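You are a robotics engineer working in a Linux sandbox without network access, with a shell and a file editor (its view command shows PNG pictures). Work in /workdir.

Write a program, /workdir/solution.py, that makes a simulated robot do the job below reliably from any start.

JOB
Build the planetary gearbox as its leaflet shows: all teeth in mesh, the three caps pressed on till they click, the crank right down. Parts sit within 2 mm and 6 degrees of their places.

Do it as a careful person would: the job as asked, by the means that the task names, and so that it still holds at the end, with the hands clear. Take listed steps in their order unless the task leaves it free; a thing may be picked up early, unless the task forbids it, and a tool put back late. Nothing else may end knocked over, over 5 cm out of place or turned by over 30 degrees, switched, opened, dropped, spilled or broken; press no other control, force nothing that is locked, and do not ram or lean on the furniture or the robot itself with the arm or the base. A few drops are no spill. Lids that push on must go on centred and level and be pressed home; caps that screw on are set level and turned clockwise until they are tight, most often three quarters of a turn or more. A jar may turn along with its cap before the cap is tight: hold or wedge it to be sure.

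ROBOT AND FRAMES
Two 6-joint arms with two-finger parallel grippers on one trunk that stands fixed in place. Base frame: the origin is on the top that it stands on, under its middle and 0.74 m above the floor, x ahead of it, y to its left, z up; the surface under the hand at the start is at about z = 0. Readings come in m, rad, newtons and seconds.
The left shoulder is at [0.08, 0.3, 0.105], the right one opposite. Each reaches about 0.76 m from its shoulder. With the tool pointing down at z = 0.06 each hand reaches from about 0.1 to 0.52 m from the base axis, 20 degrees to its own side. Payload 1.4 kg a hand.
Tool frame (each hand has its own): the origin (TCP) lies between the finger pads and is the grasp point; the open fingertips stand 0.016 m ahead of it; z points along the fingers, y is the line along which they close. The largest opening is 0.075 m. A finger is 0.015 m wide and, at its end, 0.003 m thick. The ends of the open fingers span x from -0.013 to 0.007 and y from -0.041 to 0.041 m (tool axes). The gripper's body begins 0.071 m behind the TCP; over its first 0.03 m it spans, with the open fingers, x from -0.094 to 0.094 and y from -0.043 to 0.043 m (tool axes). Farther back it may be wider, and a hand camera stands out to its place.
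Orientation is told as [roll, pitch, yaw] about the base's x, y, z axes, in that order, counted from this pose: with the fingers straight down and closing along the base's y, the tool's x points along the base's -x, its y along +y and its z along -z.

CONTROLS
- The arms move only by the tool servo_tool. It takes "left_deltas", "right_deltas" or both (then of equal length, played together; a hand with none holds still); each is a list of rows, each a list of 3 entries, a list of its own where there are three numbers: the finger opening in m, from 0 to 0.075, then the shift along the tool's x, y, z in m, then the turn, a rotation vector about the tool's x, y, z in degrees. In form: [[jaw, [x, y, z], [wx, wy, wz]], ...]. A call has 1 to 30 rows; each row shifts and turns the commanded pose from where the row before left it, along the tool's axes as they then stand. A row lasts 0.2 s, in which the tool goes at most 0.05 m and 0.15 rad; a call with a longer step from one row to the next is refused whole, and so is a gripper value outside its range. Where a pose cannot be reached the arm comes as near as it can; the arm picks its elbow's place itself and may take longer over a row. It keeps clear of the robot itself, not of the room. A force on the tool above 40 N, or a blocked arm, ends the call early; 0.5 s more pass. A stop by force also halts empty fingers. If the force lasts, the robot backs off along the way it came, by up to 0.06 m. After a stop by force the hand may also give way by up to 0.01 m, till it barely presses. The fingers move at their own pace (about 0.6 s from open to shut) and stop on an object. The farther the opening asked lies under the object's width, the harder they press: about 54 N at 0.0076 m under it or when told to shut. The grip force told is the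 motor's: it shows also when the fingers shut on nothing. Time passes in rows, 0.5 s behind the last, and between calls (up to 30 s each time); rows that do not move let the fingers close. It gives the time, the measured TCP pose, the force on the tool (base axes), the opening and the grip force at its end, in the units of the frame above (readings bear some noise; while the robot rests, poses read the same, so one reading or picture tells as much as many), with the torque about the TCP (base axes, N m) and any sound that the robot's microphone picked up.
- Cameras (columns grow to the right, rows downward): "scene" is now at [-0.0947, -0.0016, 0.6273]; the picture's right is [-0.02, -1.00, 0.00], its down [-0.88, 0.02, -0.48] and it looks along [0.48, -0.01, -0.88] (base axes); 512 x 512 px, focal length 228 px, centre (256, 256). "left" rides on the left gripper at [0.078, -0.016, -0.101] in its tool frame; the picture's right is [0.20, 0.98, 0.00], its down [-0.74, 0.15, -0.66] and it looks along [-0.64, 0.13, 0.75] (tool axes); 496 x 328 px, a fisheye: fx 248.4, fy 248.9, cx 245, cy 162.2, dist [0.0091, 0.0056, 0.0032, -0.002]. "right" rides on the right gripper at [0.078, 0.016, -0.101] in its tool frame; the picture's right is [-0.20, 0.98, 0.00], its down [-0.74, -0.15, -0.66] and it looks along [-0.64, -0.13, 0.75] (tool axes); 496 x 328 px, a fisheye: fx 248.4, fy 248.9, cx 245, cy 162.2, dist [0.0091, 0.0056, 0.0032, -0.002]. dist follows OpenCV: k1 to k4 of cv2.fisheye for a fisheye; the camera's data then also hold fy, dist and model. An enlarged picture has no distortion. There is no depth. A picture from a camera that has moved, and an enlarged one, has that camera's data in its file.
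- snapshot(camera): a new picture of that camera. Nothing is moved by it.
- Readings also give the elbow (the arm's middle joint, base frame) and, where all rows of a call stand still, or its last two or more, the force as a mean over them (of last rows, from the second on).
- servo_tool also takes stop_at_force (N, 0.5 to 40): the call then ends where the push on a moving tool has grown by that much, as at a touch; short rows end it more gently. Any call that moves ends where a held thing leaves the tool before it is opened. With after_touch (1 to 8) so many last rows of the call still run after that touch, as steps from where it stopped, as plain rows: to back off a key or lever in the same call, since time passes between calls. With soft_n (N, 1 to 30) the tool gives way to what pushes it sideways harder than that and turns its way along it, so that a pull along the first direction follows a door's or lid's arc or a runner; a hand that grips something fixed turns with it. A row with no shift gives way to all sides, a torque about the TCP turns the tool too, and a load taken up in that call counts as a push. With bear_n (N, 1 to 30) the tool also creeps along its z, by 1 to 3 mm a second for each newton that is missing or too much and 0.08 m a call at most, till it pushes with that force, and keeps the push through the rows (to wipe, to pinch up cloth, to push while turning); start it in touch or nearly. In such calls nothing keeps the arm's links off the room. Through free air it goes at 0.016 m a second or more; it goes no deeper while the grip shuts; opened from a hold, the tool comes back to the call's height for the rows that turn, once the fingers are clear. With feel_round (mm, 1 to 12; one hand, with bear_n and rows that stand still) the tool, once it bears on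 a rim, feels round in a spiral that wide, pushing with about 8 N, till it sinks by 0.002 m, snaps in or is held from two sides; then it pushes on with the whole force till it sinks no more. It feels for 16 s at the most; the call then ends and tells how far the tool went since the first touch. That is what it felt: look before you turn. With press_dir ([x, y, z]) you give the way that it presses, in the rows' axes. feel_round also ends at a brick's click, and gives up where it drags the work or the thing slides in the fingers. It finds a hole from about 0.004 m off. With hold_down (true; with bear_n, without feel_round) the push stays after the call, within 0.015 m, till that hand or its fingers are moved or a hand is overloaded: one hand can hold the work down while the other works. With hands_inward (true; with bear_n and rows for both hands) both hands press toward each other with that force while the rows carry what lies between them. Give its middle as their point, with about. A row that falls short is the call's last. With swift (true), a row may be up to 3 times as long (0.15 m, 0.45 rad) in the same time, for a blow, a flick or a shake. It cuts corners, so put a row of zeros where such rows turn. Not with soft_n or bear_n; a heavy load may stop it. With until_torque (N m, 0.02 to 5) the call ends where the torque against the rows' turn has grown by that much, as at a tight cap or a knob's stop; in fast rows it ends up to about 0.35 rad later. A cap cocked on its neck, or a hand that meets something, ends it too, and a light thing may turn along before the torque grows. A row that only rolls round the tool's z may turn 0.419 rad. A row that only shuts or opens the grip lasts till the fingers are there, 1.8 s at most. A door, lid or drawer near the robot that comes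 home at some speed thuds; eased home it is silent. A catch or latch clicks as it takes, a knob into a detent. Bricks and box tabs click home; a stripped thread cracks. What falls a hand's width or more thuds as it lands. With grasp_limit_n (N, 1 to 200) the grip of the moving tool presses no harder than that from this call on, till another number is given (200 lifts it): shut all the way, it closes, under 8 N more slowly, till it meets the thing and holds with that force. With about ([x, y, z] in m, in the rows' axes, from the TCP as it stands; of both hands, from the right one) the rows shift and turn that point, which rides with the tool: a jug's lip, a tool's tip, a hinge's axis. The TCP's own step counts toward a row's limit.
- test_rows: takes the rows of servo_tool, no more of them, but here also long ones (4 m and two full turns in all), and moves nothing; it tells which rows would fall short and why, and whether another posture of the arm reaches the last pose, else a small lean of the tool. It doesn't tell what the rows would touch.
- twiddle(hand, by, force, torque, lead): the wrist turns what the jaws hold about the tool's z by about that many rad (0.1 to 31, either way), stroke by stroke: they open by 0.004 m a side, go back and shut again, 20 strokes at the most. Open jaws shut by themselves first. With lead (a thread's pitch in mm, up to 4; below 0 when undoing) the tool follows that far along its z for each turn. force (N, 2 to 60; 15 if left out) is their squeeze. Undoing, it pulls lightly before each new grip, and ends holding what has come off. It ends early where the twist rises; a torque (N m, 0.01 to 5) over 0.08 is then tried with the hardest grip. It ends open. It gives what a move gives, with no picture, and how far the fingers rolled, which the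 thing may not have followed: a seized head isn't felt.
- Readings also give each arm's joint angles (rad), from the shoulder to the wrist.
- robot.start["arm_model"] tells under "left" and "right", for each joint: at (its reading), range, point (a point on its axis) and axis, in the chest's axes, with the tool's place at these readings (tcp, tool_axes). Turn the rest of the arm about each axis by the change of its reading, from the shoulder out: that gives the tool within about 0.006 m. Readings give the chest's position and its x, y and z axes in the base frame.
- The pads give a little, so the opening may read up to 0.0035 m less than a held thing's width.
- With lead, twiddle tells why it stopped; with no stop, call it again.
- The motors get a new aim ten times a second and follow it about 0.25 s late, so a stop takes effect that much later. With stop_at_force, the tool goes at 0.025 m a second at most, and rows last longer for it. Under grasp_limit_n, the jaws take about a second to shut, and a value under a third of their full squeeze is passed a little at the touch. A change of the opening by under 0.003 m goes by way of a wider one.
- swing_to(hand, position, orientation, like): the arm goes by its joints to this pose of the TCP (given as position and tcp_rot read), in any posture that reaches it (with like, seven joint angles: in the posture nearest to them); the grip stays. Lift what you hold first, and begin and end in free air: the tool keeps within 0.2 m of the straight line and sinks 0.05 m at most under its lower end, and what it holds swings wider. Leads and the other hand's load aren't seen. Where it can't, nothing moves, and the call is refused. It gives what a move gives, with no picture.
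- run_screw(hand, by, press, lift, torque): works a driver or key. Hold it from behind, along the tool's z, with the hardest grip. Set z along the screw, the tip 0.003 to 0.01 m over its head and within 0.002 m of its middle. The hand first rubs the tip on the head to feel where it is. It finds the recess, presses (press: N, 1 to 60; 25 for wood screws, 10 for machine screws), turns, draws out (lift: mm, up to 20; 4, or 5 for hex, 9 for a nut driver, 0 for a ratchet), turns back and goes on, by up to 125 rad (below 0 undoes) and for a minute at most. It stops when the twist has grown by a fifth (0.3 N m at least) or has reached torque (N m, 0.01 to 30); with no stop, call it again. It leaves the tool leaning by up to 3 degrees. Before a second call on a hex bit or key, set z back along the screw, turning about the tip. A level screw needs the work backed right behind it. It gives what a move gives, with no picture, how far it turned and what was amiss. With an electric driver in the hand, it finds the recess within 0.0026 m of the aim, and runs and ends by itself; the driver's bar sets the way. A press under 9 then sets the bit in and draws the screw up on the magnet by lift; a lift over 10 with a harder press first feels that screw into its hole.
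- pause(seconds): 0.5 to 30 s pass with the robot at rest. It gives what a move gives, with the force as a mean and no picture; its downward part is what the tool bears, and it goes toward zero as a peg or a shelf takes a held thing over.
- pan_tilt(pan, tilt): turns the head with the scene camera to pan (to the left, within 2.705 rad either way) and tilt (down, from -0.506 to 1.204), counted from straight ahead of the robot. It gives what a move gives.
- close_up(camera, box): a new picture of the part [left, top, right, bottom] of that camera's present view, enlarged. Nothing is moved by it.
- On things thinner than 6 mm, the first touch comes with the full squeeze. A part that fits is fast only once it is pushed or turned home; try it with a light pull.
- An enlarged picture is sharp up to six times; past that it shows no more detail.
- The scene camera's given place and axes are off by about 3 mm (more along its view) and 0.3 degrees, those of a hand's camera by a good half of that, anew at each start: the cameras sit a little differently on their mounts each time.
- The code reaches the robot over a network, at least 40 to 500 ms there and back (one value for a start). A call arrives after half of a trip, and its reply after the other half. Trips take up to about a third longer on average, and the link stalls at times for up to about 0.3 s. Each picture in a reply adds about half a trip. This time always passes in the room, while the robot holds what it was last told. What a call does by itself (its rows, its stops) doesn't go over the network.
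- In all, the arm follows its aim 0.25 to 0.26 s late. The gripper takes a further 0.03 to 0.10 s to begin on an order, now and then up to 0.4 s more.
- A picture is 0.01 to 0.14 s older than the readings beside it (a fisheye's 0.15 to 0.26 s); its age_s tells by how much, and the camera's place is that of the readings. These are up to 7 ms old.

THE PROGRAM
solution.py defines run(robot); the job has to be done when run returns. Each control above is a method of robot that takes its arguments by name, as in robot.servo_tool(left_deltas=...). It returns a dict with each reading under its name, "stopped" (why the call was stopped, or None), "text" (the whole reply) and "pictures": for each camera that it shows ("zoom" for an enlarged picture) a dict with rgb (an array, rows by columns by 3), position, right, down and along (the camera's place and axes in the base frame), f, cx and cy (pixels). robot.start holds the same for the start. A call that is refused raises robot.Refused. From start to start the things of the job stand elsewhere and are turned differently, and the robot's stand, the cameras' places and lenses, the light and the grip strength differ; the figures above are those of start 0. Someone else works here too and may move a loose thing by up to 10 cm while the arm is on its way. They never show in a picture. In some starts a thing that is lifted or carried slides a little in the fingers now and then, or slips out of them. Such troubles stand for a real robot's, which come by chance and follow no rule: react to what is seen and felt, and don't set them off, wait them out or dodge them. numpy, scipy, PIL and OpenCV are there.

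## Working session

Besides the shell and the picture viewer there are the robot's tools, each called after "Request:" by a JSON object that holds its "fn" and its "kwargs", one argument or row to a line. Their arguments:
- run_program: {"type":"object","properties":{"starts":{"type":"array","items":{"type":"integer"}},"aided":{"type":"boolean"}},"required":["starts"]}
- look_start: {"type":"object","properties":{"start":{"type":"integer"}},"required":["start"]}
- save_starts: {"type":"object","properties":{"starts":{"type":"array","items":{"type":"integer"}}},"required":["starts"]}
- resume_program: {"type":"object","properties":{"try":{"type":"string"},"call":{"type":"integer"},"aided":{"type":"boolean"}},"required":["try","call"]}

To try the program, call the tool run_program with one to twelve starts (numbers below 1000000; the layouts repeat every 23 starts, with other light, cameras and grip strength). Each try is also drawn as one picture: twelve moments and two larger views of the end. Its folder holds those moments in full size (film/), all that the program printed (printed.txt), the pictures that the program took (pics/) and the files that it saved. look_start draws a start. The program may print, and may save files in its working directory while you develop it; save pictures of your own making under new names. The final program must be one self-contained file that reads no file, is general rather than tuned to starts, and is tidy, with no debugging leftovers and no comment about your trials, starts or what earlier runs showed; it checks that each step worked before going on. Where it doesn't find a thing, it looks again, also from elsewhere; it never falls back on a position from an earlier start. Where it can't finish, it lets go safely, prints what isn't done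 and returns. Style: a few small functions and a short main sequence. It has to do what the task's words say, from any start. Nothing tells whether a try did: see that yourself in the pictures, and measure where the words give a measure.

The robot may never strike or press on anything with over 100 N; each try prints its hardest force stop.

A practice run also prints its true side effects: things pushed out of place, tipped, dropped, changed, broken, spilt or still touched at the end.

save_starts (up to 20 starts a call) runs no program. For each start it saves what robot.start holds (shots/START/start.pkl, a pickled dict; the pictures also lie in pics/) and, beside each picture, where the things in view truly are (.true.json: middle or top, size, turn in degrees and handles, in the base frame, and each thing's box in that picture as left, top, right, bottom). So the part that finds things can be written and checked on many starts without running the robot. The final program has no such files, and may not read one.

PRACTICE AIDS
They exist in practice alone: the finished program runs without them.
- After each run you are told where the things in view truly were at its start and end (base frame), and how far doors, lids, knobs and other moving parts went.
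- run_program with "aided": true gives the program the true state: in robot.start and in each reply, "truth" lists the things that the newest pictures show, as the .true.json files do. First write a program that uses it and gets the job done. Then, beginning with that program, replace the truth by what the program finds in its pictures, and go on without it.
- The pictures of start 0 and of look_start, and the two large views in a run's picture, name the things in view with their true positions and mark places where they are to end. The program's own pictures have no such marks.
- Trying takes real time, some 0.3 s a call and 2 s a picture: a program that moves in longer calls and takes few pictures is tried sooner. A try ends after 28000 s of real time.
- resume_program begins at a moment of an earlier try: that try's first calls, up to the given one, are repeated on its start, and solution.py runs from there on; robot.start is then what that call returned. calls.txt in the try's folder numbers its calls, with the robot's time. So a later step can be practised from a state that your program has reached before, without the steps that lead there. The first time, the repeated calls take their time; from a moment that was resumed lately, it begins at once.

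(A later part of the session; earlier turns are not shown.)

```bash
cd /workdir && ls runs | tail -15 && wc -l src/*.py && cat runs/023_start11/printed.txt | head -40 && head -120 runs/023_start11/dev.txt | cut -c1-220
```

```text
022_start1
022_start7
022_start9
023_start0
023_start1
023_start10
023_start11
023_start2
023_start26
023_start27
023_start28
023_start31
023_start52
023_start7
023_start9
   81 src/10_geometry.py
  155 src/20_meshes.py
   52 src/25_kinds.py
  100 src/30_vision.py
   92 src/35_find.py
   36 src/50_kinematics.py
  238 src/55_arm.py
  178 src/60_bench.py
   56 src/65_steps.py
  132 src/70_plan.py
  106 src/80_take.py
  134 src/85_place.py
   56 src/90_main.py
 1416 total
Fitting the bearing: the bearing does not go in.
Fitting the bearing: the bearing does not go in.
Fitting the bearing: the bearing does not go in.
Fitting the bearing: the bearing does not go in.
Not fitted: bearing, ring gear, planet gear, planet gear, planet gear, sun gear, carrier, cap, cap, cap, crank
  survey call 16 ['base 261 -196 t0', 'bear 224 -327 t0', 'ring 406 40 t0', 'plan 268 75 t0', 'plan 172 -31 t0', 'plan 103 -157 t0', 'sun  345 -457 t0', 'carr 344 -362 t0', 'cap 372 -143 t0', 'cap 476 -103 t0', 'cap 431 
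0 bearing call 16 t15 cpu12
   find #1 bearing ['222.7 -330.5 15.5 t3 s0.89']
  take right 224.7 -325.9 16.6 tilt 1 lean 0 off -0.6 0.0 -0.2 0.1 1.6 0.4 bias 0.3 -0.1 -0.0 1.6 0.4 -0.6
   reach #2 [1.8 -1.5 -9.3 | 0.3 0.1 0.3] F -0.4 -0.7 0.5 g33.5 s 0.75 0.00
   reach #3 [0.4 -0.0 0.9 | 0.4 0.2 -0.0] F -0.4 0.0 0.4 g33.5 s 0.74 0.00
   aim #8 [0.8 0.9 11.0 | -0.2 -0.0 0.0] F -0.4 -0.3 0.7 g20.2 s 0.74 0.75
   aim #10 [0.3 1.3 3.4 | 0.0 0.1 0.3] F -0.1 -0.2 -0.8 g20.2 s 0.75 0.72
   aim #12 [1.1 0.4 3.2 | -0.2 -0.1 0.2] F 0.5 0.6 -0.4 g20.2 s 0.75 0.75
   aim #14 [0.9 0.3 3.3 | -0.3 -0.0 0.0] F -0.6 -0.3 -0.7 g20.2 s 0.75 0.75
   aim #16 [1.6 0.0 3.4 | -0.4 -0.2 -0.0] F -0.4 -0.3 -1.0 g20.2 s 0.74 0.74
   dip #18 [-0.0 0.4 -0.8 | -0.0 1.0 -0.0] F -0.5 -0.6 2.1 g20.2 s 0.80 0.72
   bear #18 [0.0 0.0 0.0 | 0.0 0.0 0.0] F 0.1 -0.3 4.3 g20.2 s 0.80 0.72
   dip #20 [-0.2 0.1 -0.9 | -0.3 1.3 -1.1] F 0.3 0.6 0.8 g20.2 s 0.80 0.74
   aim #22 [1.7 -0.5 3.0 | -0.7 0.1 -1.1] F 0.6 0.3 -0.9 g20.2 s 0.75 0.73
   aim #24 [1.4 -0.8 3.3 | -0.8 0.2 -1.0] F -1.3 -0.4 0.2 g20.2 s 0.75 0.74
   aim #26 [1.3 -0.6 3.3 | -0.8 0.3 -1.1] F 0.9 1.0 -0.3 g20.2 s 0.75 0.72
   dip #28 [-0.5 0.0 -0.7 | -0.2 1.8 -0.9] F -1.7 0.2 3.7 g20.2 s 0.82 0.77
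   bear #28 [0.0 0.0 0.0 | 0.0 0.0 0.0] F 0.5 0.2 6.5 g20.2 s 0.82 0.77
   dip #30 [-0.6 0.2 -0.7 | -0.5 2.1 -2.4] F -0.6 0.0 -0.6 g20.2 s 0.80 0.76
   aim #32 [0.8 0.1 2.4 | -0.8 1.2 -2.3] F 0.3 -0.1 -1.0 g20.2 s 0.76 0.77
   aim #34 [1.8 -0.1 2.3 | -0.8 1.0 -2.3] F -0.2 0.7 -0.3 g20.2 s 0.75 0.77
   aim #36 [2.1 -0.1 2.4 | -0.8 1.0 -2.4] F -0.2 -0.2 0.3 g20.2 s 0.76 0.77
   aim #38 [1.9 -0.3 2.3 | -0.9 1.0 -2.3] F -1.1 -0.4 0.6 g20.2 s 0.75 0.77
   aim #40 [2.0 -0.6 2.0 | -1.0 1.2 -2.5] F -0.1 0.0 -0.3 g20.2 s 0.76 0.77
   aim #42 [0.3 0.7 3.1 | -0.1 0.3 0.3] F 1.9 0.5 0.7 g20.2 s 0.75 0.74
   aim #44 [0.3 0.2 3.1 | -0.2 0.3 0.3] F -0.8 -0.5 -0.6 g20.2 s 0.75 0.75
   dip #48 [1.5 -0.1 -0.4 | 0.1 1.4 0.2] F -2.4 -1.4 3.4 g20.2 s 0.79 0.75
   bear #48 [0.0 0.0 0.0 | 0.0 0.0 0.0] F -0.6 -0.1 5.2 g20.2 s 0.79 0.75
   dip #50 [0.0 0.3 -0.7 | -0.0 2.2 -1.4] F 1.2 -1.1 0.8 g20.2 s 0.78 0.75
   aim #52 [1.2 -0.5 2.1 | -0.4 1.3 -1.4] F 0.1 -0.2 -0.2 g20.2 s 0.76 0.75
   aim #54 [1.6 -0.4 2.1 | -0.4 1.2 -1.3] F 0.3 -0.3 -0.8 g20.2 s 0.75 0.76
   aim #56 [0.7 -0.2 2.2 | -0.3 1.5 -1.4] F -0.7 -0.6 -0.7 g20.2 s 0.75 0.75
   dip #58 [-0.4 0.5 -0.6 | 0.1 2.7 -1.2] F -1.3 -0.6 2.5 g20.2 s 0.82 0.75
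   bear #58 [0.0 0.0 0.0 | 0.0 0.0 0.0] F -1.5 -0.1 6.1 g20.2 s 0.82 0.75
   dip #60 [-0.7 0.4 -0.4 | -0.1 3.1 -2.7] F -1.2 -0.3 0.8 g20.2 s 0.80 0.77
   aim #62 [1.4 -0.0 3.1 | -0.6 2.1 -2.7] F 1.0 -0.2 -0.9 g20.2 s 0.76 0.78
   aim #64 [-0.3 -1.3 4.1 | -0.1 -0.1 -0.2] F 1.5 0.0 0.5 g20.2 s 0.76 0.73
   aim #66 [1.3 -0.1 4.3 | 0.3 -0.5 -0.1] F -0.1 0.8 0.0 g20.2 s 0.75 0.75
   aim #68 [2.1 -0.2 4.4 | 0.3 -0.7 -0.2] F -0.7 -0.1 -0.9 g20.2 s 0.75 0.76
   dip #70 [-0.5 0.3 -0.9 | 1.0 1.4 -0.2] F -1.9 -0.3 2.4 g20.2 s 0.80 0.76
   bear #70 [0.0 0.0 0.0 | 0.0 0.0 0.0] F -0.8 -1.0 5.2 g20.2 s 0.80 0.76
   dip #72 [-0.2 0.2 -0.9 | 0.8 1.5 -1.3] F 0.4 0.2 0.5 g20.2 s 0.80 0.77
   aim #74 [0.8 -0.1 2.4 | 0.3 0.5 -1.3] F 1.4 0.1 -0.3 g20.2 s 0.75 0.76
   dip #76 [0.3 -0.2 -1.1 | 0.6 1.6 -1.3] F -0.6 -0.6 2.8 g20.2 s 0.75 0.77
   bear #76 [0.0 0.0 0.0 | 0.0 0.0 0.0] F 0.9 -0.6 7.2 g20.2 s 0.75 0.77
   dip #78 [0.1 0.3 -0.8 | 0.6 1.9 -2.5] F 0.2 0.0 0.4 g20.2 s 0.79 0.76
   aim #80 [2.0 -1.0 2.5 | 0.2 0.8 -2.4] F 0.1 0.7 -0.5 g20.2 s 0.75 0.76
   aim #82 [2.8 -1.3 2.4 | 0.2 0.6 -2.4] F 0.6 0.0 0.2 g20.2 s 0.75 0.78
   aim #84 [1.2 -1.2 2.8 | 0.2 1.0 -2.4] F -0.5 -0.3 -0.1 g20.2 s 0.76 0.76
   aim #86 [1.2 -1.3 2.9 | 0.3 0.9 -2.3] F -0.4 -0.4 -0.5 g20.2 s 0.75 0.76
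   aim #88 [2.4 -1.4 2.7 | 0.4 1.0 -2.5] F -0.5 0.1 -0.8 g20.2 s 0.75 0.77
   aim #90 [2.1 -1.2 2.9 | 0.5 1.2 -2.6] F 0.4 -0.7 -0.3 g20.2 s 0.75 0.77
   aim #92 [2.4 -1.3 3.1 | 0.7 1.3 -2.5] F -1.3 -0.3 -1.0 g20.2 s 0.75 0.77
   dip #96 [1.4 -0.7 -0.1 | 1.2 3.3 -2.4] F -2.0 -1.5 2.9 g20.2 s 0.75 0.75
   bear #96 [0.0 0.0 0.0 | 0.0 0.0 0.0] F -1.8 0.2 3.6 g20.2 s 0.75 0.75
   dip #98 [1.9 -1.2 0.0 | 1.0 3.7 -4.0] F 0.5 -0.9 -0.2 g20.2 s 0.76 0.76
TROUBLE the bearing does not go in #100 call 291 thread<deliver
  survey call 305 ['base 261 -196 t0', 'ring 408 41 t0', 'plan 270 76 t0', 'plan 173 -31 t0', 'plan 103 -157 t1', 'sun  347 -459 t1', 'carr 345 -362 t0', 'cap 361 -140 t0', 'cap 462 -101 t0', 'cap 418 -163 t0', 'cran 407
0 bearing call 305 t358 cpu37
   aim #105 [3.2 -1.6 10.1 | 0.2 -0.3 0.1] F -0.4 0.3 0.3 g20.2 s 0.74 0.75
   aim #107 [0.1 0.0 4.2 | 0.2 -0.0 0.1] F 1.4 -0.3 0.3 g20.2 s 0.75 0.75
   aim #109 [3.9 -1.1 2.8 | -0.1 -0.6 0.1] F -0.2 -0.4 0.4 g20.2 s 0.75 0.75
   aim #111 [2.5 -0.8 4.1 | -0.0 -0.6 0.2] F -0.2 -0.1 -0.9 g20.2 s 0.76 0.75
   aim #113 [1.4 -0.5 4.2 | 0.0 -0.3 0.3] F -0.6 -1.1 -0.2 g20.2 s 0.75 0.75
   dip #115 [-0.9 0.2 -0.8 | 0.7 1.8 0.5] F -0.4 -1.1 3.5 g20.2 s 0.80 0.76
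   bear #115 [0.0 0.0 0.0 | 0.0 0.0 0.0] F -0.1 0.0 6.1 g20.2 s 0.80 0.76
   dip #117 [-0.4 0.6 -0.7 | 0.9 2.0 -0.7] F -0.6 -0.6 0.5 g20.2 s 0.80 0.78
   aim #119 [1.0 0.1 1.9 | 0.5 1.2 -0.6] F 0.1 0.4 -1.6 g20.2 s 0.76 0.76
   aim #121 [0.9 -0.3 1.8 | 0.4 1.2 -0.5] F -0.9 -0.1 0.4 g20.2 s 0.76 0.75
   dip #123 [-0.2 -0.1 -0.8 | 0.8 2.6 -0.4] F -1.9 -0.9 2.8 g20.2 s 0.77 0.78
   bear #123 [0.0 0.0 0.0 | 0.0 0.0 0.0] F -2.0 -0.1 5.2 g20.2 s 0.77 0.78
   dip #125 [0.6 -0.1 -0.5 | 0.6 2.8 -1.5] F -1.7 0.0 -0.3 g20.2 s 0.76 0.77
   aim #127 [1.9 -0.1 1.4 | 0.5 2.3 -1.5] F 0.9 0.2 -0.9 g20.2 s 0.75 0.75
   aim #129 [0.1 -0.6 4.6 | 0.1 0.2 0.2] F 0.9 1.5 0.1 g20.2 s 0.76 0.76
   aim #131 [1.9 -0.6 4.0 | 0.2 -0.1 0.3] F -0.8 0.0 0.6 g20.2 s 0.75 0.77
   dip #133 [0.4 -0.6 -1.1 | 0.6 1.5 0.4] F -1.6 -0.2 2.8 g20.2 s 0.76 0.77
   bear #133 [0.0 0.0 0.0 | 0.0 0.0 0.0] F -2.6 -0.2 4.2 g20.2 s 0.76 0.77
   dip #135 [0.3 0.1 -0.9 | 0.8 2.0 -0.7] F -1.0 0.2 -0.4 g20.2 s 0.75 0.77
   aim #137 [0.9 -0.6 0.4 | 0.6 1.6 -0.7] F -0.8 -0.1 -0.8 g20.2 s 0.75 0.77
   aim #139 [-0.7 -0.8 4.1 | 0.2 0.1 -0.2] F 0.6 -0.3 1.2 g20.2 s 0.77 0.76
   aim #141 [1.8 -0.6 3.4 | 0.3 -0.4 -0.1] F -1.0 -0.1 0.0 g20.2 s 0.76 0.77
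   dip #143 [0.0 0.3 -0.8 | 1.0 1.4 -0.3] F -1.6 0.3 2.2 g20.2 s 0.79 0.77
   bear #143 [0.0 0.0 0.0 | 0.0 0.0 0.0] F -0.6 1.2 5.4 g20.2 s 0.79 0.77
   dip #145 [-0.0 0.3 -0.9 | 0.8 1.6 -1.6] F 0.0 -0.8 -0.1 g20.2 s 0.80 0.76
   aim #147 [2.0 -0.0 2.2 | 0.5 0.6 -1.6] F 1.1 0.1 -1.1 g20.2 s 0.76 0.75
   aim #149 [1.6 -0.1 2.4 | 0.5 0.8 -1.7] F -1.0 -0.2 -0.6 g20.2 s 0.76 0.78
   aim #151 [2.1 -0.3 2.3 | 0.5 0.8 -1.7] F -0.7 -0.1 -0.7 g20.2 s 0.76 0.78
   aim #153 [1.4 -0.5 2.4 | 0.5 1.0 -1.6] F -0.2 -1.0 -0.5 g20.2 s 0.76 0.77
   dip #155 [-0.6 -0.1 -0.6 | 1.1 2.6 -1.6] F -0.6 -0.8 3.1 g20.2 s 0.78 0.77
   bear #155 [0.0 0.0 0.0 | 0.0 0.0 0.0] F -2.2 -0.9 4.1 g20.2 s 0.78 0.77
   dip #157 [0.1 0.6 -0.5 | 1.1 2.7 -2.7] F -0.4 0.2 1.0 g20.2 s 0.78 0.76
   aim #159 [0.8 0.5 1.8 | 0.8 2.0 -2.7] F -0.1 0.8 -1.3 g20.2 s 0.76 0.77
   aim #161 [-1.7 -0.4 3.3 | 0.2 0.1 -0.5] F 1.0 -0.2 0.2 g20.2 s 0.75 0.75
   aim #163 [0.9 -0.6 3.1 | 0.2 -0.4 -0.3] F -0.2 -0.3 0.2 g20.2 s 0.76 0.75
   dip #165 [-0.3 -0.5 -1.0 | 0.8 1.1 -0.2] F -2.0 -0.8 1.5 g20.2 s 0.79 0.75
   bear #165 [0.0 0.0 0.0 | 0.0 0.0 0.0] F -1.9 -0.4 4.8 g20.2 s 0.79 0.75
   dip #167 [0.2 -0.5 -1.1 | 0.7 1.2 -1.8] F -1.6 0.9 0.1 g20.2 s 0.76 0.75
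   aim #169 [2.1 -1.7 2.1 | 0.5 0.3 -1.8] F 0.1 0.0 -1.2 g20.2 s 0.76 0.78
   aim #171 [1.6 -1.7 2.4 | 0.8 0.4 -1.9] F -0.2 -0.9 -0.5 g20.2 s 0.76 0.79
   aim #173 [1.1 -0.2 2.6 | 1.3 0.6 -1.7] F -0.4 0.0 -0.4 g20.2 s 0.76 0.75
   dip #175 [-0.7 0.7 -0.7 | 1.8 2.0 -1.7] F -2.8 -1.1 2.6 g20.2 s 0.82 0.78
   bear #175 [0.0 0.0 0.0 | 0.0 0.0 0.0] F -1.2 -1.1 4.9 g20.2 s 0.82 0.78
   dip #177 [-0.6 1.3 -0.5 | 2.0 2.4 -3.1] F -0.8 -0.6 0.4 g20.2 s 0.80 0.77
TROUBLE the bearing does not go in #179 call 492 thread<deliver
  survey call 506 ['base 261 -195 t0', 'ring 408 41 t0', 'plan 270 76 t0', 'plan 173 -31 t0', 'plan 103 -157 t1', 'sun  347 -459 t1', 'carr 344 -362 t0', 'cap 371 -143 t0', 'cap 462 -101 t0', 'cap 418 -163 t0', 'cran 407
0 bearing call 506 t582 cpu57
0 bearing call 514 t610 cpu61
   find #181 bearing ['218.5 -559.7 1.5 t1 s0.86']
  take right 218.5 -559.7 1.5 tilt 1 lean 0 off -0.5 -0.3 0.4 -0.7 1.2 -0.2 bias -0.8 -6.6 3.4 0.5 1.3 3.2
   reach #182 [-0.4 0.9 -11.5 | -0.5 0.4 0.2] F 0.2 0.0 0.9 g33.5 s 0.79 0.78
   reach #183 [-0.6 -0.3 0.8 | 0.3 0.2 0.4] F 0.8 -0.3 -0.6 g33.5 s 0.79 0.78
   aim #188 [1.3 -3.6 10.5 | -0.4 -0.1 -0.1] F -0.2 0.6 -0.1 g20.2 s 0.73 0.76
   aim #190 [0.5 -1.7 3.7 | 0.0 0.1 -0.2] F -0.7 -0.5 -1.1 g20.2 s 0.75 0.76
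   aim #192 [0.7 -0.8 3.9 | 0.4 0.0 0.1] F -0.3 -0.5 -0.3 g20.2 s 0.76 0.76
   aim #194 [1.6 -1.5 3.7 | 0.5 -0.3 0.3] F -0.1 -0.2 -0.3 g20.2 s 0.76 0.77
   aim #196 [1.8 -2.7 3.9 | 0.4 -0.4 0.5] F 0.4 0.1 -0.4 g20.2 s 0.76 0.75
   aim #198 [1.8 -2.0 4.7 | 0.9 -0.5 0.7] F -1.5 -0.6 -0.5 g20.2 s 0.76 0.76
   aim #200 [1.6 -1.9 5.2 | 1.2 -0.6 0.7] F -1.2 -1.0 0.1 g20.2 s 0.76 0.76
   dip #204 [0.1 -0.6 -1.1 | 2.5 0.8 1.3] F -1.4 -0.1 3.2 g20.2 s 0.76 0.75
```

```bash
cd /workdir && cat src/10_geometry.py src/20_meshes.py src/25_kinds.py
```

```text
"""Builds the planetary gearbox of the leaflet, steering each part home by the hand cameras."""
from collections import namedtuple
from contextlib import suppress

import cv2
import numpy as np
from numpy.linalg import inv, norm, solve
from scipy.spatial import KDTree
from scipy.spatial.transform import Rotation

MM, DEG, TAU = 1e-3, np.pi / 180, 2 * np.pi
UP = np.array([0.0, 0.0, 1.0])


class Trouble(Exception):
    """A step did not go as planned."""


# ---------------------------------------------------------------- poses (4 x 4 matrices)

def frame(p=(0, 0, 0), R=np.eye(3)):
    T = np.eye(4)
    T[:3, :3], T[:3, 3] = R, p
    return T


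def turn(vector):
    return frame(R=cv2.Rodrigues(np.array(vector, float))[0])


def rx(a):
    return turn((a, 0, 0))


def ry(a):
    return turn((0, a, 0))


def rz(a):
    return turn((0, 0, a))


def raised(T, height):
    return frame(height * UP) @ T


def apply(T, points):
    return np.asarray(points) @ T[:3, :3].T + T[:3, 3]


def twist(T):
    return np.r_[T[:3, 3], Rotation.from_matrix(T[:3, :3]).as_rotvec()]


def untwist(v):
    return frame(v[:3]) @ turn(v[3:])


def between(A, B):
    """Shift and turn from A to B, in the outer axes."""
    return np.r_[B[:3, 3] - A[:3, 3], twist(B @ inv(A))[3:]]


def moved(T, step):
    return frame(T[:3, 3] + step[:3], (turn(step[3:]) @ T)[:3, :3])


def tilt(T):
    return np.arccos(np.clip(T[2, 2], -1, 1))


def yaw(T):
    return np.arctan2(T[1, 0] - T[0, 1], T[0, 0] + T[1, 1])


def wrap(a, period=TAU):
    return (a + period / 2) % period - period / 2


def unit(v):
    return v / (norm(v, axis=-1, keepdims=True) + 1e-18)
# ---------------------------------------------------------------- meshes

class Mesh:
    """A surface of quads, made of lofts: stacks of closed outlines with equally many corners."""

    def __init__(self, lofts, creases=True):
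        quads, edges, nv, nq = [], [], 0, 0
        for m, n, _ in map(np.shape, lofts):
            v, q = nv + np.arange(m * n).reshape(m, n), nq + np.arange((m - 1) * n).reshape(m - 1, n)
            w = np.roll(v, -1, 1)
            quads.append(np.stack([v[:-1], w[:-1], w[1:], v[1:]], -1).reshape(-1, 4))
            edges.append(np.stack([v[1:-1], w[1:-1], q[:-1], q[1:]], -1).reshape(-1, 4))
            edges.append(np.stack([v[:-1], v[1:], q, np.roll(q, 1, 1)], -1).reshape(-1, 4))
            nv, nq = nv + v.size, nq + q.size
        self.vertices = np.vstack([L.reshape(-1, 3) for L in lofts])
        self.edges, self.quads = np.vstack(edges), self.vertices[np.vstack(quads)]
        across = np.cross(self.quads[:, 2] - self.quads[:, 0], self.quads[:, 3] - self.quads[:, 1])
        self.middles, self.normals, self.areas = self.quads.mean(1), unit(across), norm(across, axis=1)
        self.sharp = creases & ((self.normals[self.edges[:, 2]] * self.normals[self.edges[:, 3]]).sum(1) < 0.6)

    def scatter(self, count):
        """Points spread over the surface."""
        chance = np.random.default_rng(0)
        a, b, c, d = chance.choice(self.quads, count, p=self.areas / self.areas.sum()).transpose(1, 0, 2)
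        s, t = chance.random((2, count, 1))
        return (a + s * (b - a)) * (1 - t) + (d + s * (c - d)) * t

    def facing(self, T):
        """Which quads face the camera; T is the mesh's pose in the camera's axes."""
        return ((inv(T)[:3, 3] - self.middles) * self.normals).sum(1) > 0

    def hides(self, T, points):
        """Which of the points (camera axes) lie behind the mesh."""
        front = self.facing(T)
        quads, normals = apply(T, self.quads[front]), self.normals[front] @ T[:3, :3].T
        near = (points - 0.4 * MM * unit(points)).astype(np.float32)
        hidden = near @ normals.T.astype(np.float32) < np.float32((quads.mean(1) * normals).sum(1) - 0.03 * MM)
        for i in range(4):
            hidden &= near @ unit(np.cross(quads[:, i], quads[:, i - 1])).T.astype(np.float32) >= 0
        return hidden.any(1)

    def outline(self, pose, view, others=(), count=700):
        """Points (mesh axes) on the edges that a view shows, their normals in the picture and their spacing."""
        T = view.inverse @ pose
        left, right = self.facing(T)[self.edges[:, 2:]].T
        ends = view.project(pose, self.vertices)[self.edges[:, :2]]
        inside = ((ends.max(1) > 0) & (ends.min(1) < len(view.rgb))).all(1) & view.covers(ends, -1500).all(1)
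        shown = ((left != right) | (left & self.sharp)) & inside
        along = ends[shown, 1] - ends[shown, 0]
        way = np.r_[0, np.cumsum(norm(along, axis=1))]
        spacing = max(1.5, way[-1] / count)
        i, t = np.divmod(np.interp(np.arange(0.5, way[-1], spacing), way, np.arange(len(way))), 1)
        i = i.astype(int)
        first, last = self.vertices[self.edges[shown, :2][i].T]
        points, rim = first + t[:, None] * (last - first), (left != right)[shown][i]
        uv = view.project(pose, points)
        keep = view.covers(uv, 5)
        for mesh, where in [(self, pose), *others]:
            keep[keep] = ~mesh.hides(view.inverse @ where, apply(T, points[keep]))
        keep &= rim | (KDTree(uv[keep & rim]).query(uv)[0] > 3.5)
        return points[keep], unit(along[i[keep]])[:, ::-1] * (1, -1), spacing


def arc(radius, first, last, count, at=(0, 0)):
    angles = np.linspace(first, last, count) * DEG
    return radius * np.c_[np.cos(angles), np.sin(angles)] + at


def loft(sections):
    """Sections are (outline, height), in millimetres."""
    return np.array([np.c_[xy, np.full(len(xy), z)] for xy, z in sections]) * MM


def lathe(profile, sides=48, at=(0, 0)):
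    return loft([(arc(r, 0, 360, sides + 1, at)[:-1], z) for r, z in profile])


def solid(*sections):
    (bottom, low), (top, high) = sections[0], sections[-1]
    return loft([(0 * bottom + bottom.mean(0), low), *sections, (0 * top + top.mean(0), high)])


def mirrored(*half):
    return np.vstack([np.multiply(half, (1.0, -1.0)), half[::-1]])


def around(piece, count, first=0.0):
    return [apply(rz(first + k * TAU / count), piece) for k in range(count)]


def teeth(count, full, thin, low):
    full, thin = mirrored(*full), mirrored(*thin)
    return around(solid((thin, low), (full, low + 1.85), (full, low + 12.15), (thin, low + 14)), count)


def base_mesh():
    plate = np.vstack([arc(14.1, 0, 90, 9, (57.9, 57.9)) @ rz(-k * TAU / 4)[:2, :2] for k in range(4)])
    seat = lathe([(15, 8.5), (14.45, 8.5), (14.45, 11.3), (11.45, 11.3), (11.45, 8.5), (11, 8.5)])
    post = lathe([(9, 8.5), (8, 8.5), (8, 16), (5, 16), (5, 30), (4.33, 31), (3.4, 31), (3.4, 43.6), (2.43, 45),
                  (0, 45)], 24, (33.75, 0))
    ledge, wall, lip = (mirrored((a, 9), (b, 9)) for a, b in ((55.9, 62.4), (62.4, 67), (63.95, 67)))
    return Mesh([solid((plate, 2.1), (plate, 8.5)), seat, *around(post, 3, TAU / 4),
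                 *around(solid((ledge, 8.5), (ledge, 16)), 3, -TAU / 4),
                 *around(solid((wall, 8.5), (wall, 19.8), (lip, 22.1)), 3, -TAU / 4)])


def bearing_mesh():
    return Mesh([lathe([(5, 0.2), (11, 0.2), (11, 7), (9.37, 7), (9.37, 6.95), (6.04, 6.95), (6.04, 7), (4, 7), (4, 0.2),
                        (5, 0.2)])])


def ring_mesh():
    return Mesh([lathe([(57, 0), (61.8, 0), (61.8, 14), (55.64, 14), (55.64, 0), (57, 0)], 84),
                 *teeth(42, [(50.96, 0.93), (55.6, 3.37)], [(52.13, 0.34), (55.6, 1.3)], 0)])


def planet_mesh():
    return Mesh([lathe([(7, 0), (15.7, 0), (15.7, 14), (5.84, 14), (5.84, 0), (7, 0)], 30),
                 *teeth(15, [(15.4, 1.98), (18.2, 2.04), (21.06, 0.59)], [(15.4, 0.68), (17.5, 0.62), (19.74, 0.2)], 0)])


def sun_mesh():
    return Mesh([lathe([(0, 0), (2.7, 0), (3.7, 1), (3.7, 6.85), (11.88, 6.85), (11.88, 20.85), (9.03, 20.85),
                        (9.03, 40.7), (8, 42.1), (0, 42.1)], 36),
                 lathe([(7.1, 42.1), (6.96, 42.1), (6.96, 52), (5.44, 54), (0, 54)], 6),
                 *teeth(12, [(11.6, 1.76), (14.5, 2.01), (17.29, 0.54)], [(11.6, 0.6), (14, 0.58), (16, 0.19)], 6.85)])


def carrier_mesh():
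    third = np.vstack([arc(9, 0, 180, 13, (0, 51.9)), arc(18, 120, 180, 9)])
    shape = np.vstack([third @ rz(-k * TAU / 3)[:2, :2] for k in range(3)])
    return Mesh([solid((shape, 0), (shape, 4.5)), lathe([(10, 4.5), (9.45, 4.5), (9.45, 0)]),
                 *around(lathe([(4.5, 4.5), (3.8, 4.5), (3.8, 0)], 24, (33.75, 0)), 3, TAU / 4)])


def cap_mesh():
    return Mesh([lathe([(0, 8.7), (3.85, 8.7), (3.85, 0), (8, 0), (8, 11.58), (7, 12.13), (0, 13)])])


def crank_mesh():
    shape = np.vstack([arc(9, -85.2, 85.2, 17, (48, 0)), arc(13, 85.2, 274.8, 25)])
    return Mesh([solid((shape, 0), (shape, 9.4)), lathe([(8, 9.4), (7.5, 9.4), (7.5, 0)], 6),
                 lathe([(6.65, 9.4), (7.94, 30.1), (6.56, 32.3), (0, 32.3)], 32, (48, 0))])


# Sections of a finger in the tool's axes (mm): z, front, back, inner face, outer face in front and at the back.
FINGER = np.array([[-71, 6.5, -80, 4, 25, 15], [-43.3, 6.5, -55.7, 2.66, 21.24, 12], [-9.7, 6.6, -26.4, 0.6, 7.23, 6.5],
                   [13.7, 6.6, -5.5, -0.14, 3.29, 2.8], [15.2, 6.6, -3.75, 0.05, 2.65, 2.4],
                   [15.7, 4.15, -2.85, 0.26, 1.8, 1.8]])


def finger_mesh(gap):
    one = solid(*[(np.array([(back, inner), (front, inner), (front, thick), (back, thin)]) + (0, gap / 2 / MM), z)
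                  for z, front, back, inner, thick, thin in FINGER])
    return Mesh([one, one[:, ::-1] * (1, -1, 1)], creases=False)
# ---------------------------------------------------------------- kinds of part

# Where the pads meet a part (mm), the heading of the hand, how far the tips reach past that point, and the width.
Pinch = namedtuple("Pinch", "point heading depth width")


def pinches(point, count, depth, width, headings=(0,), first=0.0):
    angles = first + np.arange(count) * TAU / count
    return [Pinch(apply(rz(a), point), a + h * DEG, depth, width) for a in angles for h in headings]


class Kind:
    """Shape and colour of a part, how often it repeats in a turn, and where it may be held."""

    def __init__(self, name, mesh, colour, repeats, holds, most_tilt=90, peg=0.0, rest_tilt=0.0):
        self.name, self.mesh, self.colour, self.repeats, self.holds = name, mesh, colour, repeats, holds
        self.most_tilt, self.peg, self.rest_tilt = most_tilt, peg, rest_tilt
        self.points = self.painted = mesh.scatter(2500)
        self.pitch = self.period = TAU / repeats if repeats else 1e-6
        self.middle = self.points.mean(0)
        self.radius = norm(self.points - self.middle, axis=1).max()

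    def spins(self, step):
        """Turns about its axis that look different."""
        return np.linspace(0, self.period, max(3, round(self.period / step)) if self.repeats else 1, endpoint=False)


BASE = Kind("base", base_mesh(), "dark", 1, [], 0)
BEARING = Kind("bearing", bearing_mesh(), "red", 0, pinches((0, 0, 5.3), 24, 1.9, 22), peg=18 * MM)
RING = Kind("ring gear", ring_mesh(), "pale", 42, pinches((56.6, 0, 9.5), 21, 4.5, 10.8, (90, -90), TAU / 84), 30)
PLANET = Kind("planet gear", planet_mesh(), "orange", 15, pinches((0, 0, 10.5), 30, 3.5, 41.5, (90,)))
SUN = Kind("sun gear", sun_mesh(), "yellow", 12, pinches((0, 0, 37), 36, 5, 18), 110, rest_tilt=28 * DEG)
CARRIER = Kind("carrier", carrier_mesh(), "pale", 3, pinches((0, 27, 2.3), 3, 2.6, 18, (90, -90)), 50, 19 * MM)
CAP = Kind("cap", cap_mesh(), "red", 0, pinches((0, 0, 8.5), 24, 4.5, 16), 180)
CRANK = Kind("crank", crank_mesh(), "blue", 1, pinches((0, 0, 5.3), 2, 3.3, 26), 180)
SUN.period = TAU / 6
BEARING.painted = lathe([(r, 7) for r in np.linspace(6.5, 9.3, 6)], 120).reshape(-1, 3)


class Part:
    """A part where it was last seen. Its floor is the height on which it is known to lie flat, if any."""

    def __init__(self, kind, pose, floor=None):
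        self.kind, self.pose, self.floor = kind, pose, floor

    @property
    def points(self):
        return apply(self.pose, self.kind.points)

    @property
    def middle(self):
        return apply(self.pose, self.kind.middle)
```

```bash
cd /workdir && cat src/30_vision.py src/35_find.py
```

```text
# ---------------------------------------------------------------- fitting meshes to pictures

Fit = namedtuple("Fit", "pose score length")
NEAR_REACHES, FAR_REACHES = (10, 5, 3, 2), (16, 10, 6, 4, 3, 2)


def camera_pose(picture):
    axes = np.c_[picture["right"], picture["down"], picture["along"]]
    return frame(picture["position"], Rotation.from_matrix(axes).as_matrix())


def hues(rgb):
    """Logarithms of red over green and of green over blue."""
    return -np.diff(np.log(rgb + np.float32(4)), axis=-1)


class View:
    """A picture without distortion, with its camera's pose and colour cast."""

    def __init__(self, picture, pose, cast=0.0):
        self.rgb, self.pose, self.cast = picture["rgb"].astype(np.float32), pose, cast
        self.f, self.centre = picture["f"], np.array([picture["cx"], picture["cy"]]) - 0.5

    @property
    def inverse(self):
        return inv(self.pose)

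    def pixels(self, seen):
        return self.centre + self.f * seen[..., :2] / np.maximum(seen[..., 2:], MM)

    def project(self, pose, points):
        return self.pixels(apply(self.inverse @ pose, points))

    def covers(self, uv, margin=0):
        return ((uv >= margin) & (uv <= len(self.rgb) - 1 - margin)).all(-1)

    def sample(self, uv):
        return cv2.remap(self.rgb, uv.astype(np.float32), None, cv2.INTER_CUBIC, borderMode=cv2.BORDER_REPLICATE)

    def edges_near(self, uv, normals, reach):
        """Offsets along the normals and weights of the three clearest colour steps near each pixel."""
        steps = np.arange(-reach - 2, reach + 2.1, 0.5)
        line, aside = uv[:, None] + steps[:, None] * normals[:, None], normals[:, None, ::-1] * (1, -1)
        colour = sum(self.sample(line + k * aside) for k in (-1, 0, 1))
        slope = norm(colour[:, 4:] + colour[:, 3:-1] - colour[:, 1:-3] - colour[:, :-4], axis=2) / 9
        a, b, c = slope[:, :-2], slope[:, 1:-1], slope[:, 2:]
        peaks = b * ((b >= a) & (b > c) & (b > 3) & (b > 0.25 * b.max(1, keepdims=True)))
        offsets = steps[3:-3] + 0.25 * (a - c) / np.minimum(a - 2 * b + c, -1e-3)
        best = np.argsort(-peaks, 1)[:, :3]
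        clear = np.clip(colour.mean((1, 2))[:, None] / 27, 8, 15)
        weights = np.minimum(peaks / clear, 1) * (peaks / (peaks.max(1, keepdims=True) + 1e-6))**0.8
        return np.take_along_axis(offsets, best, 1), np.take_along_axis(weights, best, 1)


class Match:
    """A mesh's edges in one view, paired with the colour steps near them."""

    def __init__(self, view, pose, points, normals, reach):
        self.view, self.points, self.normals, self.uv = view, points, normals, view.project(pose, points)
        self.offsets, self.weights = view.edges_near(self.uv, normals, reach)

    def equations(self, pose, spread):
        """For each point: its motion with the pose, how many pixels it is off, and its weight."""
        T = self.view.inverse @ pose
        seen = apply(T, self.points)
        misses = self.offsets - ((self.view.pixels(seen) - self.uv) * self.normals).sum(1, keepdims=True)
        weights = self.weights * np.maximum(1 - (misses / spread)**2, 0)**2
        slant = (self.normals * seen[:, :2]).sum(1) / seen[:, 2]
        shift = self.view.f / seen[:, 2:] * np.c_[self.normals, -slant] @ T[:3, :3]
        return np.c_[shift, np.cross(self.points, shift), misses[np.arange(len(seen)), weights.argmax(1)], weights.max(1)]


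def fit(mesh, guess, views, others=(), reaches=NEAR_REACHES, doubt=(0.02, 0.02, 0.02, 0.2, 0.2, 0.2)):
    """The pose near the guess at which the mesh's edges lie on those in the views, and how well (0 to 1)."""
    pose, prior = guess, np.diag(1 / np.square(doubt))
    for k, reach in enumerate(reaches):
        if k % 2 == 0:
            outlines = [(view, *mesh.outline(pose, view, others)) for view in views]
        matches = [Match(view, pose, points, normals, reach) for view, points, normals, _ in outlines if len(points) > 15]
        if not matches:
            return Fit(guess, 0.0, 1e3)
        for spread in reach * np.array([1.8, 1.4, 1.1, 0.9, 0.75]):
            rows = np.vstack([match.equations(pose, spread) for match in matches])
            J, miss, weight = rows[:, :6], rows[:, 6], rows[:, 7] / spread**2
            step = solve(J.T * weight @ J + prior, J.T @ (weight * miss) + prior @ twist(inv(pose) @ guess))
            pose = pose @ untwist(step)
    return Fit(pose, rows[:, 7].mean(), sum(len(points) * spacing for _, points, _, spacing in outlines))


def slide(mesh, guess, view, others, distance, level=False):
    """The guess shifted by up to a distance, across the view or level, to where most of its edges meet colour steps."""
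    points, normals, _ = mesh.outline(guess, view, others, 400)
    size = int(len(view.rgb) / max(2.0, view.f * distance / (view.inverse @ guess)[2, 3] / 20))
    small = cv2.resize(view.rgb, (size, size), interpolation=cv2.INTER_AREA)
    slopes = cv2.Sobel(small, -1, 1, 0) + 1j * cv2.Sobel(small, -1, 0, 1)
    grain = np.pad((slopes**2).sum(2) / ((abs(slopes)**2).sum(2) + 60**2), 1)
    shifts = np.mgrid[-20:21, -20:21].reshape(2, -1).T * distance / 20 @ (frame() if level else view.pose)[:3, :2].T
    uv = view.project(frame(), apply(guess, points) + shifts[:, None])
    u, v = ((uv + 0.5) * size / len(view.rgb) + 1).clip(0, size + 1).astype(int).T
    return frame(shifts[((normals @ (1, -1j))**2 @ grain[v, u]).real.argmax()]) @ guess
# ---------------------------------------------------------------- finding parts

LIT_WOOD, SHADED_WOOD = np.array([0.185, 0.31]), np.array([0.22, 0.37])
TABLE_CORNER, TABLE_SIZE = np.array([-0.1, -0.78]), (700, 1360)


def colour_cast(rgb, wood=LIT_WOOD):
    """A camera's colour cast, from the wood of the table in one of its pictures."""
    found, hue = hues(rgb[::3, ::3]).reshape(-1, 2), wood
    for radius in (0.2, 0.15, 0.1, 0.1):
        hue = np.median(np.vstack([hue, found[norm(found - hue, axis=1) < radius]]), axis=0)
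    return hue - wood


class Plan:
    """A view laid onto the table's plane, one cell a millimetre."""

    def __init__(self, view):
        self.view = view
        cells = np.dstack([*np.indices(TABLE_SIZE), np.zeros(TABLE_SIZE)]) * MM + (*TABLE_CORNER, 0)
        uv = view.project(frame(), cells)
        rgb = cv2.GaussianBlur(view.sample(uv).clip(0), None, 0.6)
        a, b = (hues(rgb) - view.cast).transpose(2, 0, 1)
        self.seen = view.covers(uv) & (rgb.sum(2) > 3)
        wood = (abs(a - 0.2) < 0.09) & (abs(b - 0.37) < 0.2) & self.seen
        grey, light = (abs(a) < 0.11) & (abs(b) < 0.18), rgb[..., 1] / np.median(np.r_[150, rgb[wood, 1]])
        self.masks = {"wood": wood, "dark": grey & (light < 0.7), "pale": grey & (light > 0.6),
                      "red": (a > 0.5) & (b < 0.6 * a), "orange": (a > 0.35) & (b > 0.6 * a) & (b < 2 * a),
                      "yellow": (b > 0.7) & (b > 2.6 * a), "blue": (a < -0.15) & (b < -0.2)}

    def blobs(self, kind):
        """Patches of a kind's colour and about its size: where they are, and the mask around them."""
        cell = kind.radius / 12
        _, labels, boxes, _ = cv2.connectedComponentsWithStats(np.uint8(self.masks[kind.colour] & self.seen))
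        mask = np.float32(boxes[:, 2:4].max(1) * MM < 4.4 * kind.radius)[labels]
        mask = np.pad(cv2.resize(mask, None, fx=MM / cell, fy=MM / cell, interpolation=cv2.INTER_AREA), 46)
        apart = np.hypot(*np.mgrid[-24:25, -24:25])
        kernel = np.exp(-((apart - 11) / 2.5)**2 if kind is RING else -(apart / 12)**2)
        swell = cv2.filter2D(mask, -1, kernel / kernel.sum())
        peaks = np.argwhere((swell > 0.04) & (swell == cv2.dilate(swell, np.ones((13, 13)))))
        return [(TABLE_CORNER + (np.array([i, j]) - 45.5) * cell, mask[i - 28:i + 29, j - 28:j + 29]) for i, j in peaks]


def attitudes(kind):
    """Ways in which a part may lie, the upright ones first."""
    upright = [rz(a) for a in kind.spins(10 * DEG)]
    tilts = [t * DEG for t in (15, 30, 50, 70, 90, 110, 135, 160) if t <= kind.most_tilt]
    toppled = [rz(a) @ rx(t) @ rz(s - a) for t in tilts for a in np.arange(18) * TAU / 18 for s in kind.spins(20 * DEG)]
    return upright, toppled + [R @ rx(np.pi) for R in upright if kind.most_tilt == 180]


def shadow(points, eye):
    """Where the rays from a camera through the points meet the table."""
    return eye[:2] + (points[:, :2] - eye[:2]) * (eye[2] / (eye[2] - points[:, 2:]))


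def cover(kind, attitude, floor, eye, spot, mask):
    """How well a part's silhouette can be shifted to cover a blob (0 to 1), and the pose at which it does."""
    cell = kind.radius / 12
    pose = raised(attitude, floor - (kind.points @ attitude[2, :3]).min())
    points = apply(pose, kind.painted)
    middle = points.mean(0)
    shift = spot + (eye[:2] - spot) * middle[2] / eye[2] - middle[:2]
    shape = np.zeros((45, 45), np.float32)
    shape[tuple(((shadow(points + (*shift, 0), eye) - spot) / cell + 22.5).astype(int).clip(0, 44).T)] = 1
    shared = cv2.matchTemplate(mask, shape, cv2.TM_CCORR)
    nearby = cv2.matchTemplate(mask, cv2.dilate(shape, None, iterations=3), cv2.TM_CCORR)
    _, share, _, (j, i) = cv2.minMaxLoc(shared / (shape.sum() + nearby - shared))
    return share, frame((*(shift + cell * np.array([i - 6, j - 6])), 0)) @ pose


def surest_first(fits):
    return sorted(fits, key=lambda f: (0.45 - f.score) * f.length)


def find(kind, plan, others=(), floor=0.0):
    """Every part of a kind that a view shows, the surest first. Upright ones are believed sooner."""
    found, eye, (upright, toppled) = [], plan.view.pose[:3, 3], attitudes(kind)
    for blob in plan.blobs(kind):
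        fits, reaches = [], FAR_REACHES if plan.view.f / eye[2] > 2500 else NEAR_REACHES
        for group, lean, favour in ((upright, 0.03, 0.1), (toppled, 0.3, 0)):
            covers = sorted((cover(kind, R, floor + up, eye, *blob) for R in group
                             for up in ((0, 15 * MM) if len(group) < 4 else (0,))), key=lambda c: -c[0])
            for k, (share, guess) in enumerate(covers[:60]):
                if share < 0.45 + k / 400 or k >= 10 and any(f.score > 0.6 for f in fits):
                    break
                pose, score, length = fit(kind.mesh, guess, [plan.view], others, reaches, (0.01, 0.01, 0.01, lean, lean, 0.3))
                fits.append(Fit(pose, score + favour, length * share))
            if not covers or covers[0][0] < 0.3 or kind is not CAP and any(f.score > 0.76 for f in fits):
                break
        found += [best for best in surest_first(fits)[:1] if best.score > 0.53]
    return surest_first(found)
```

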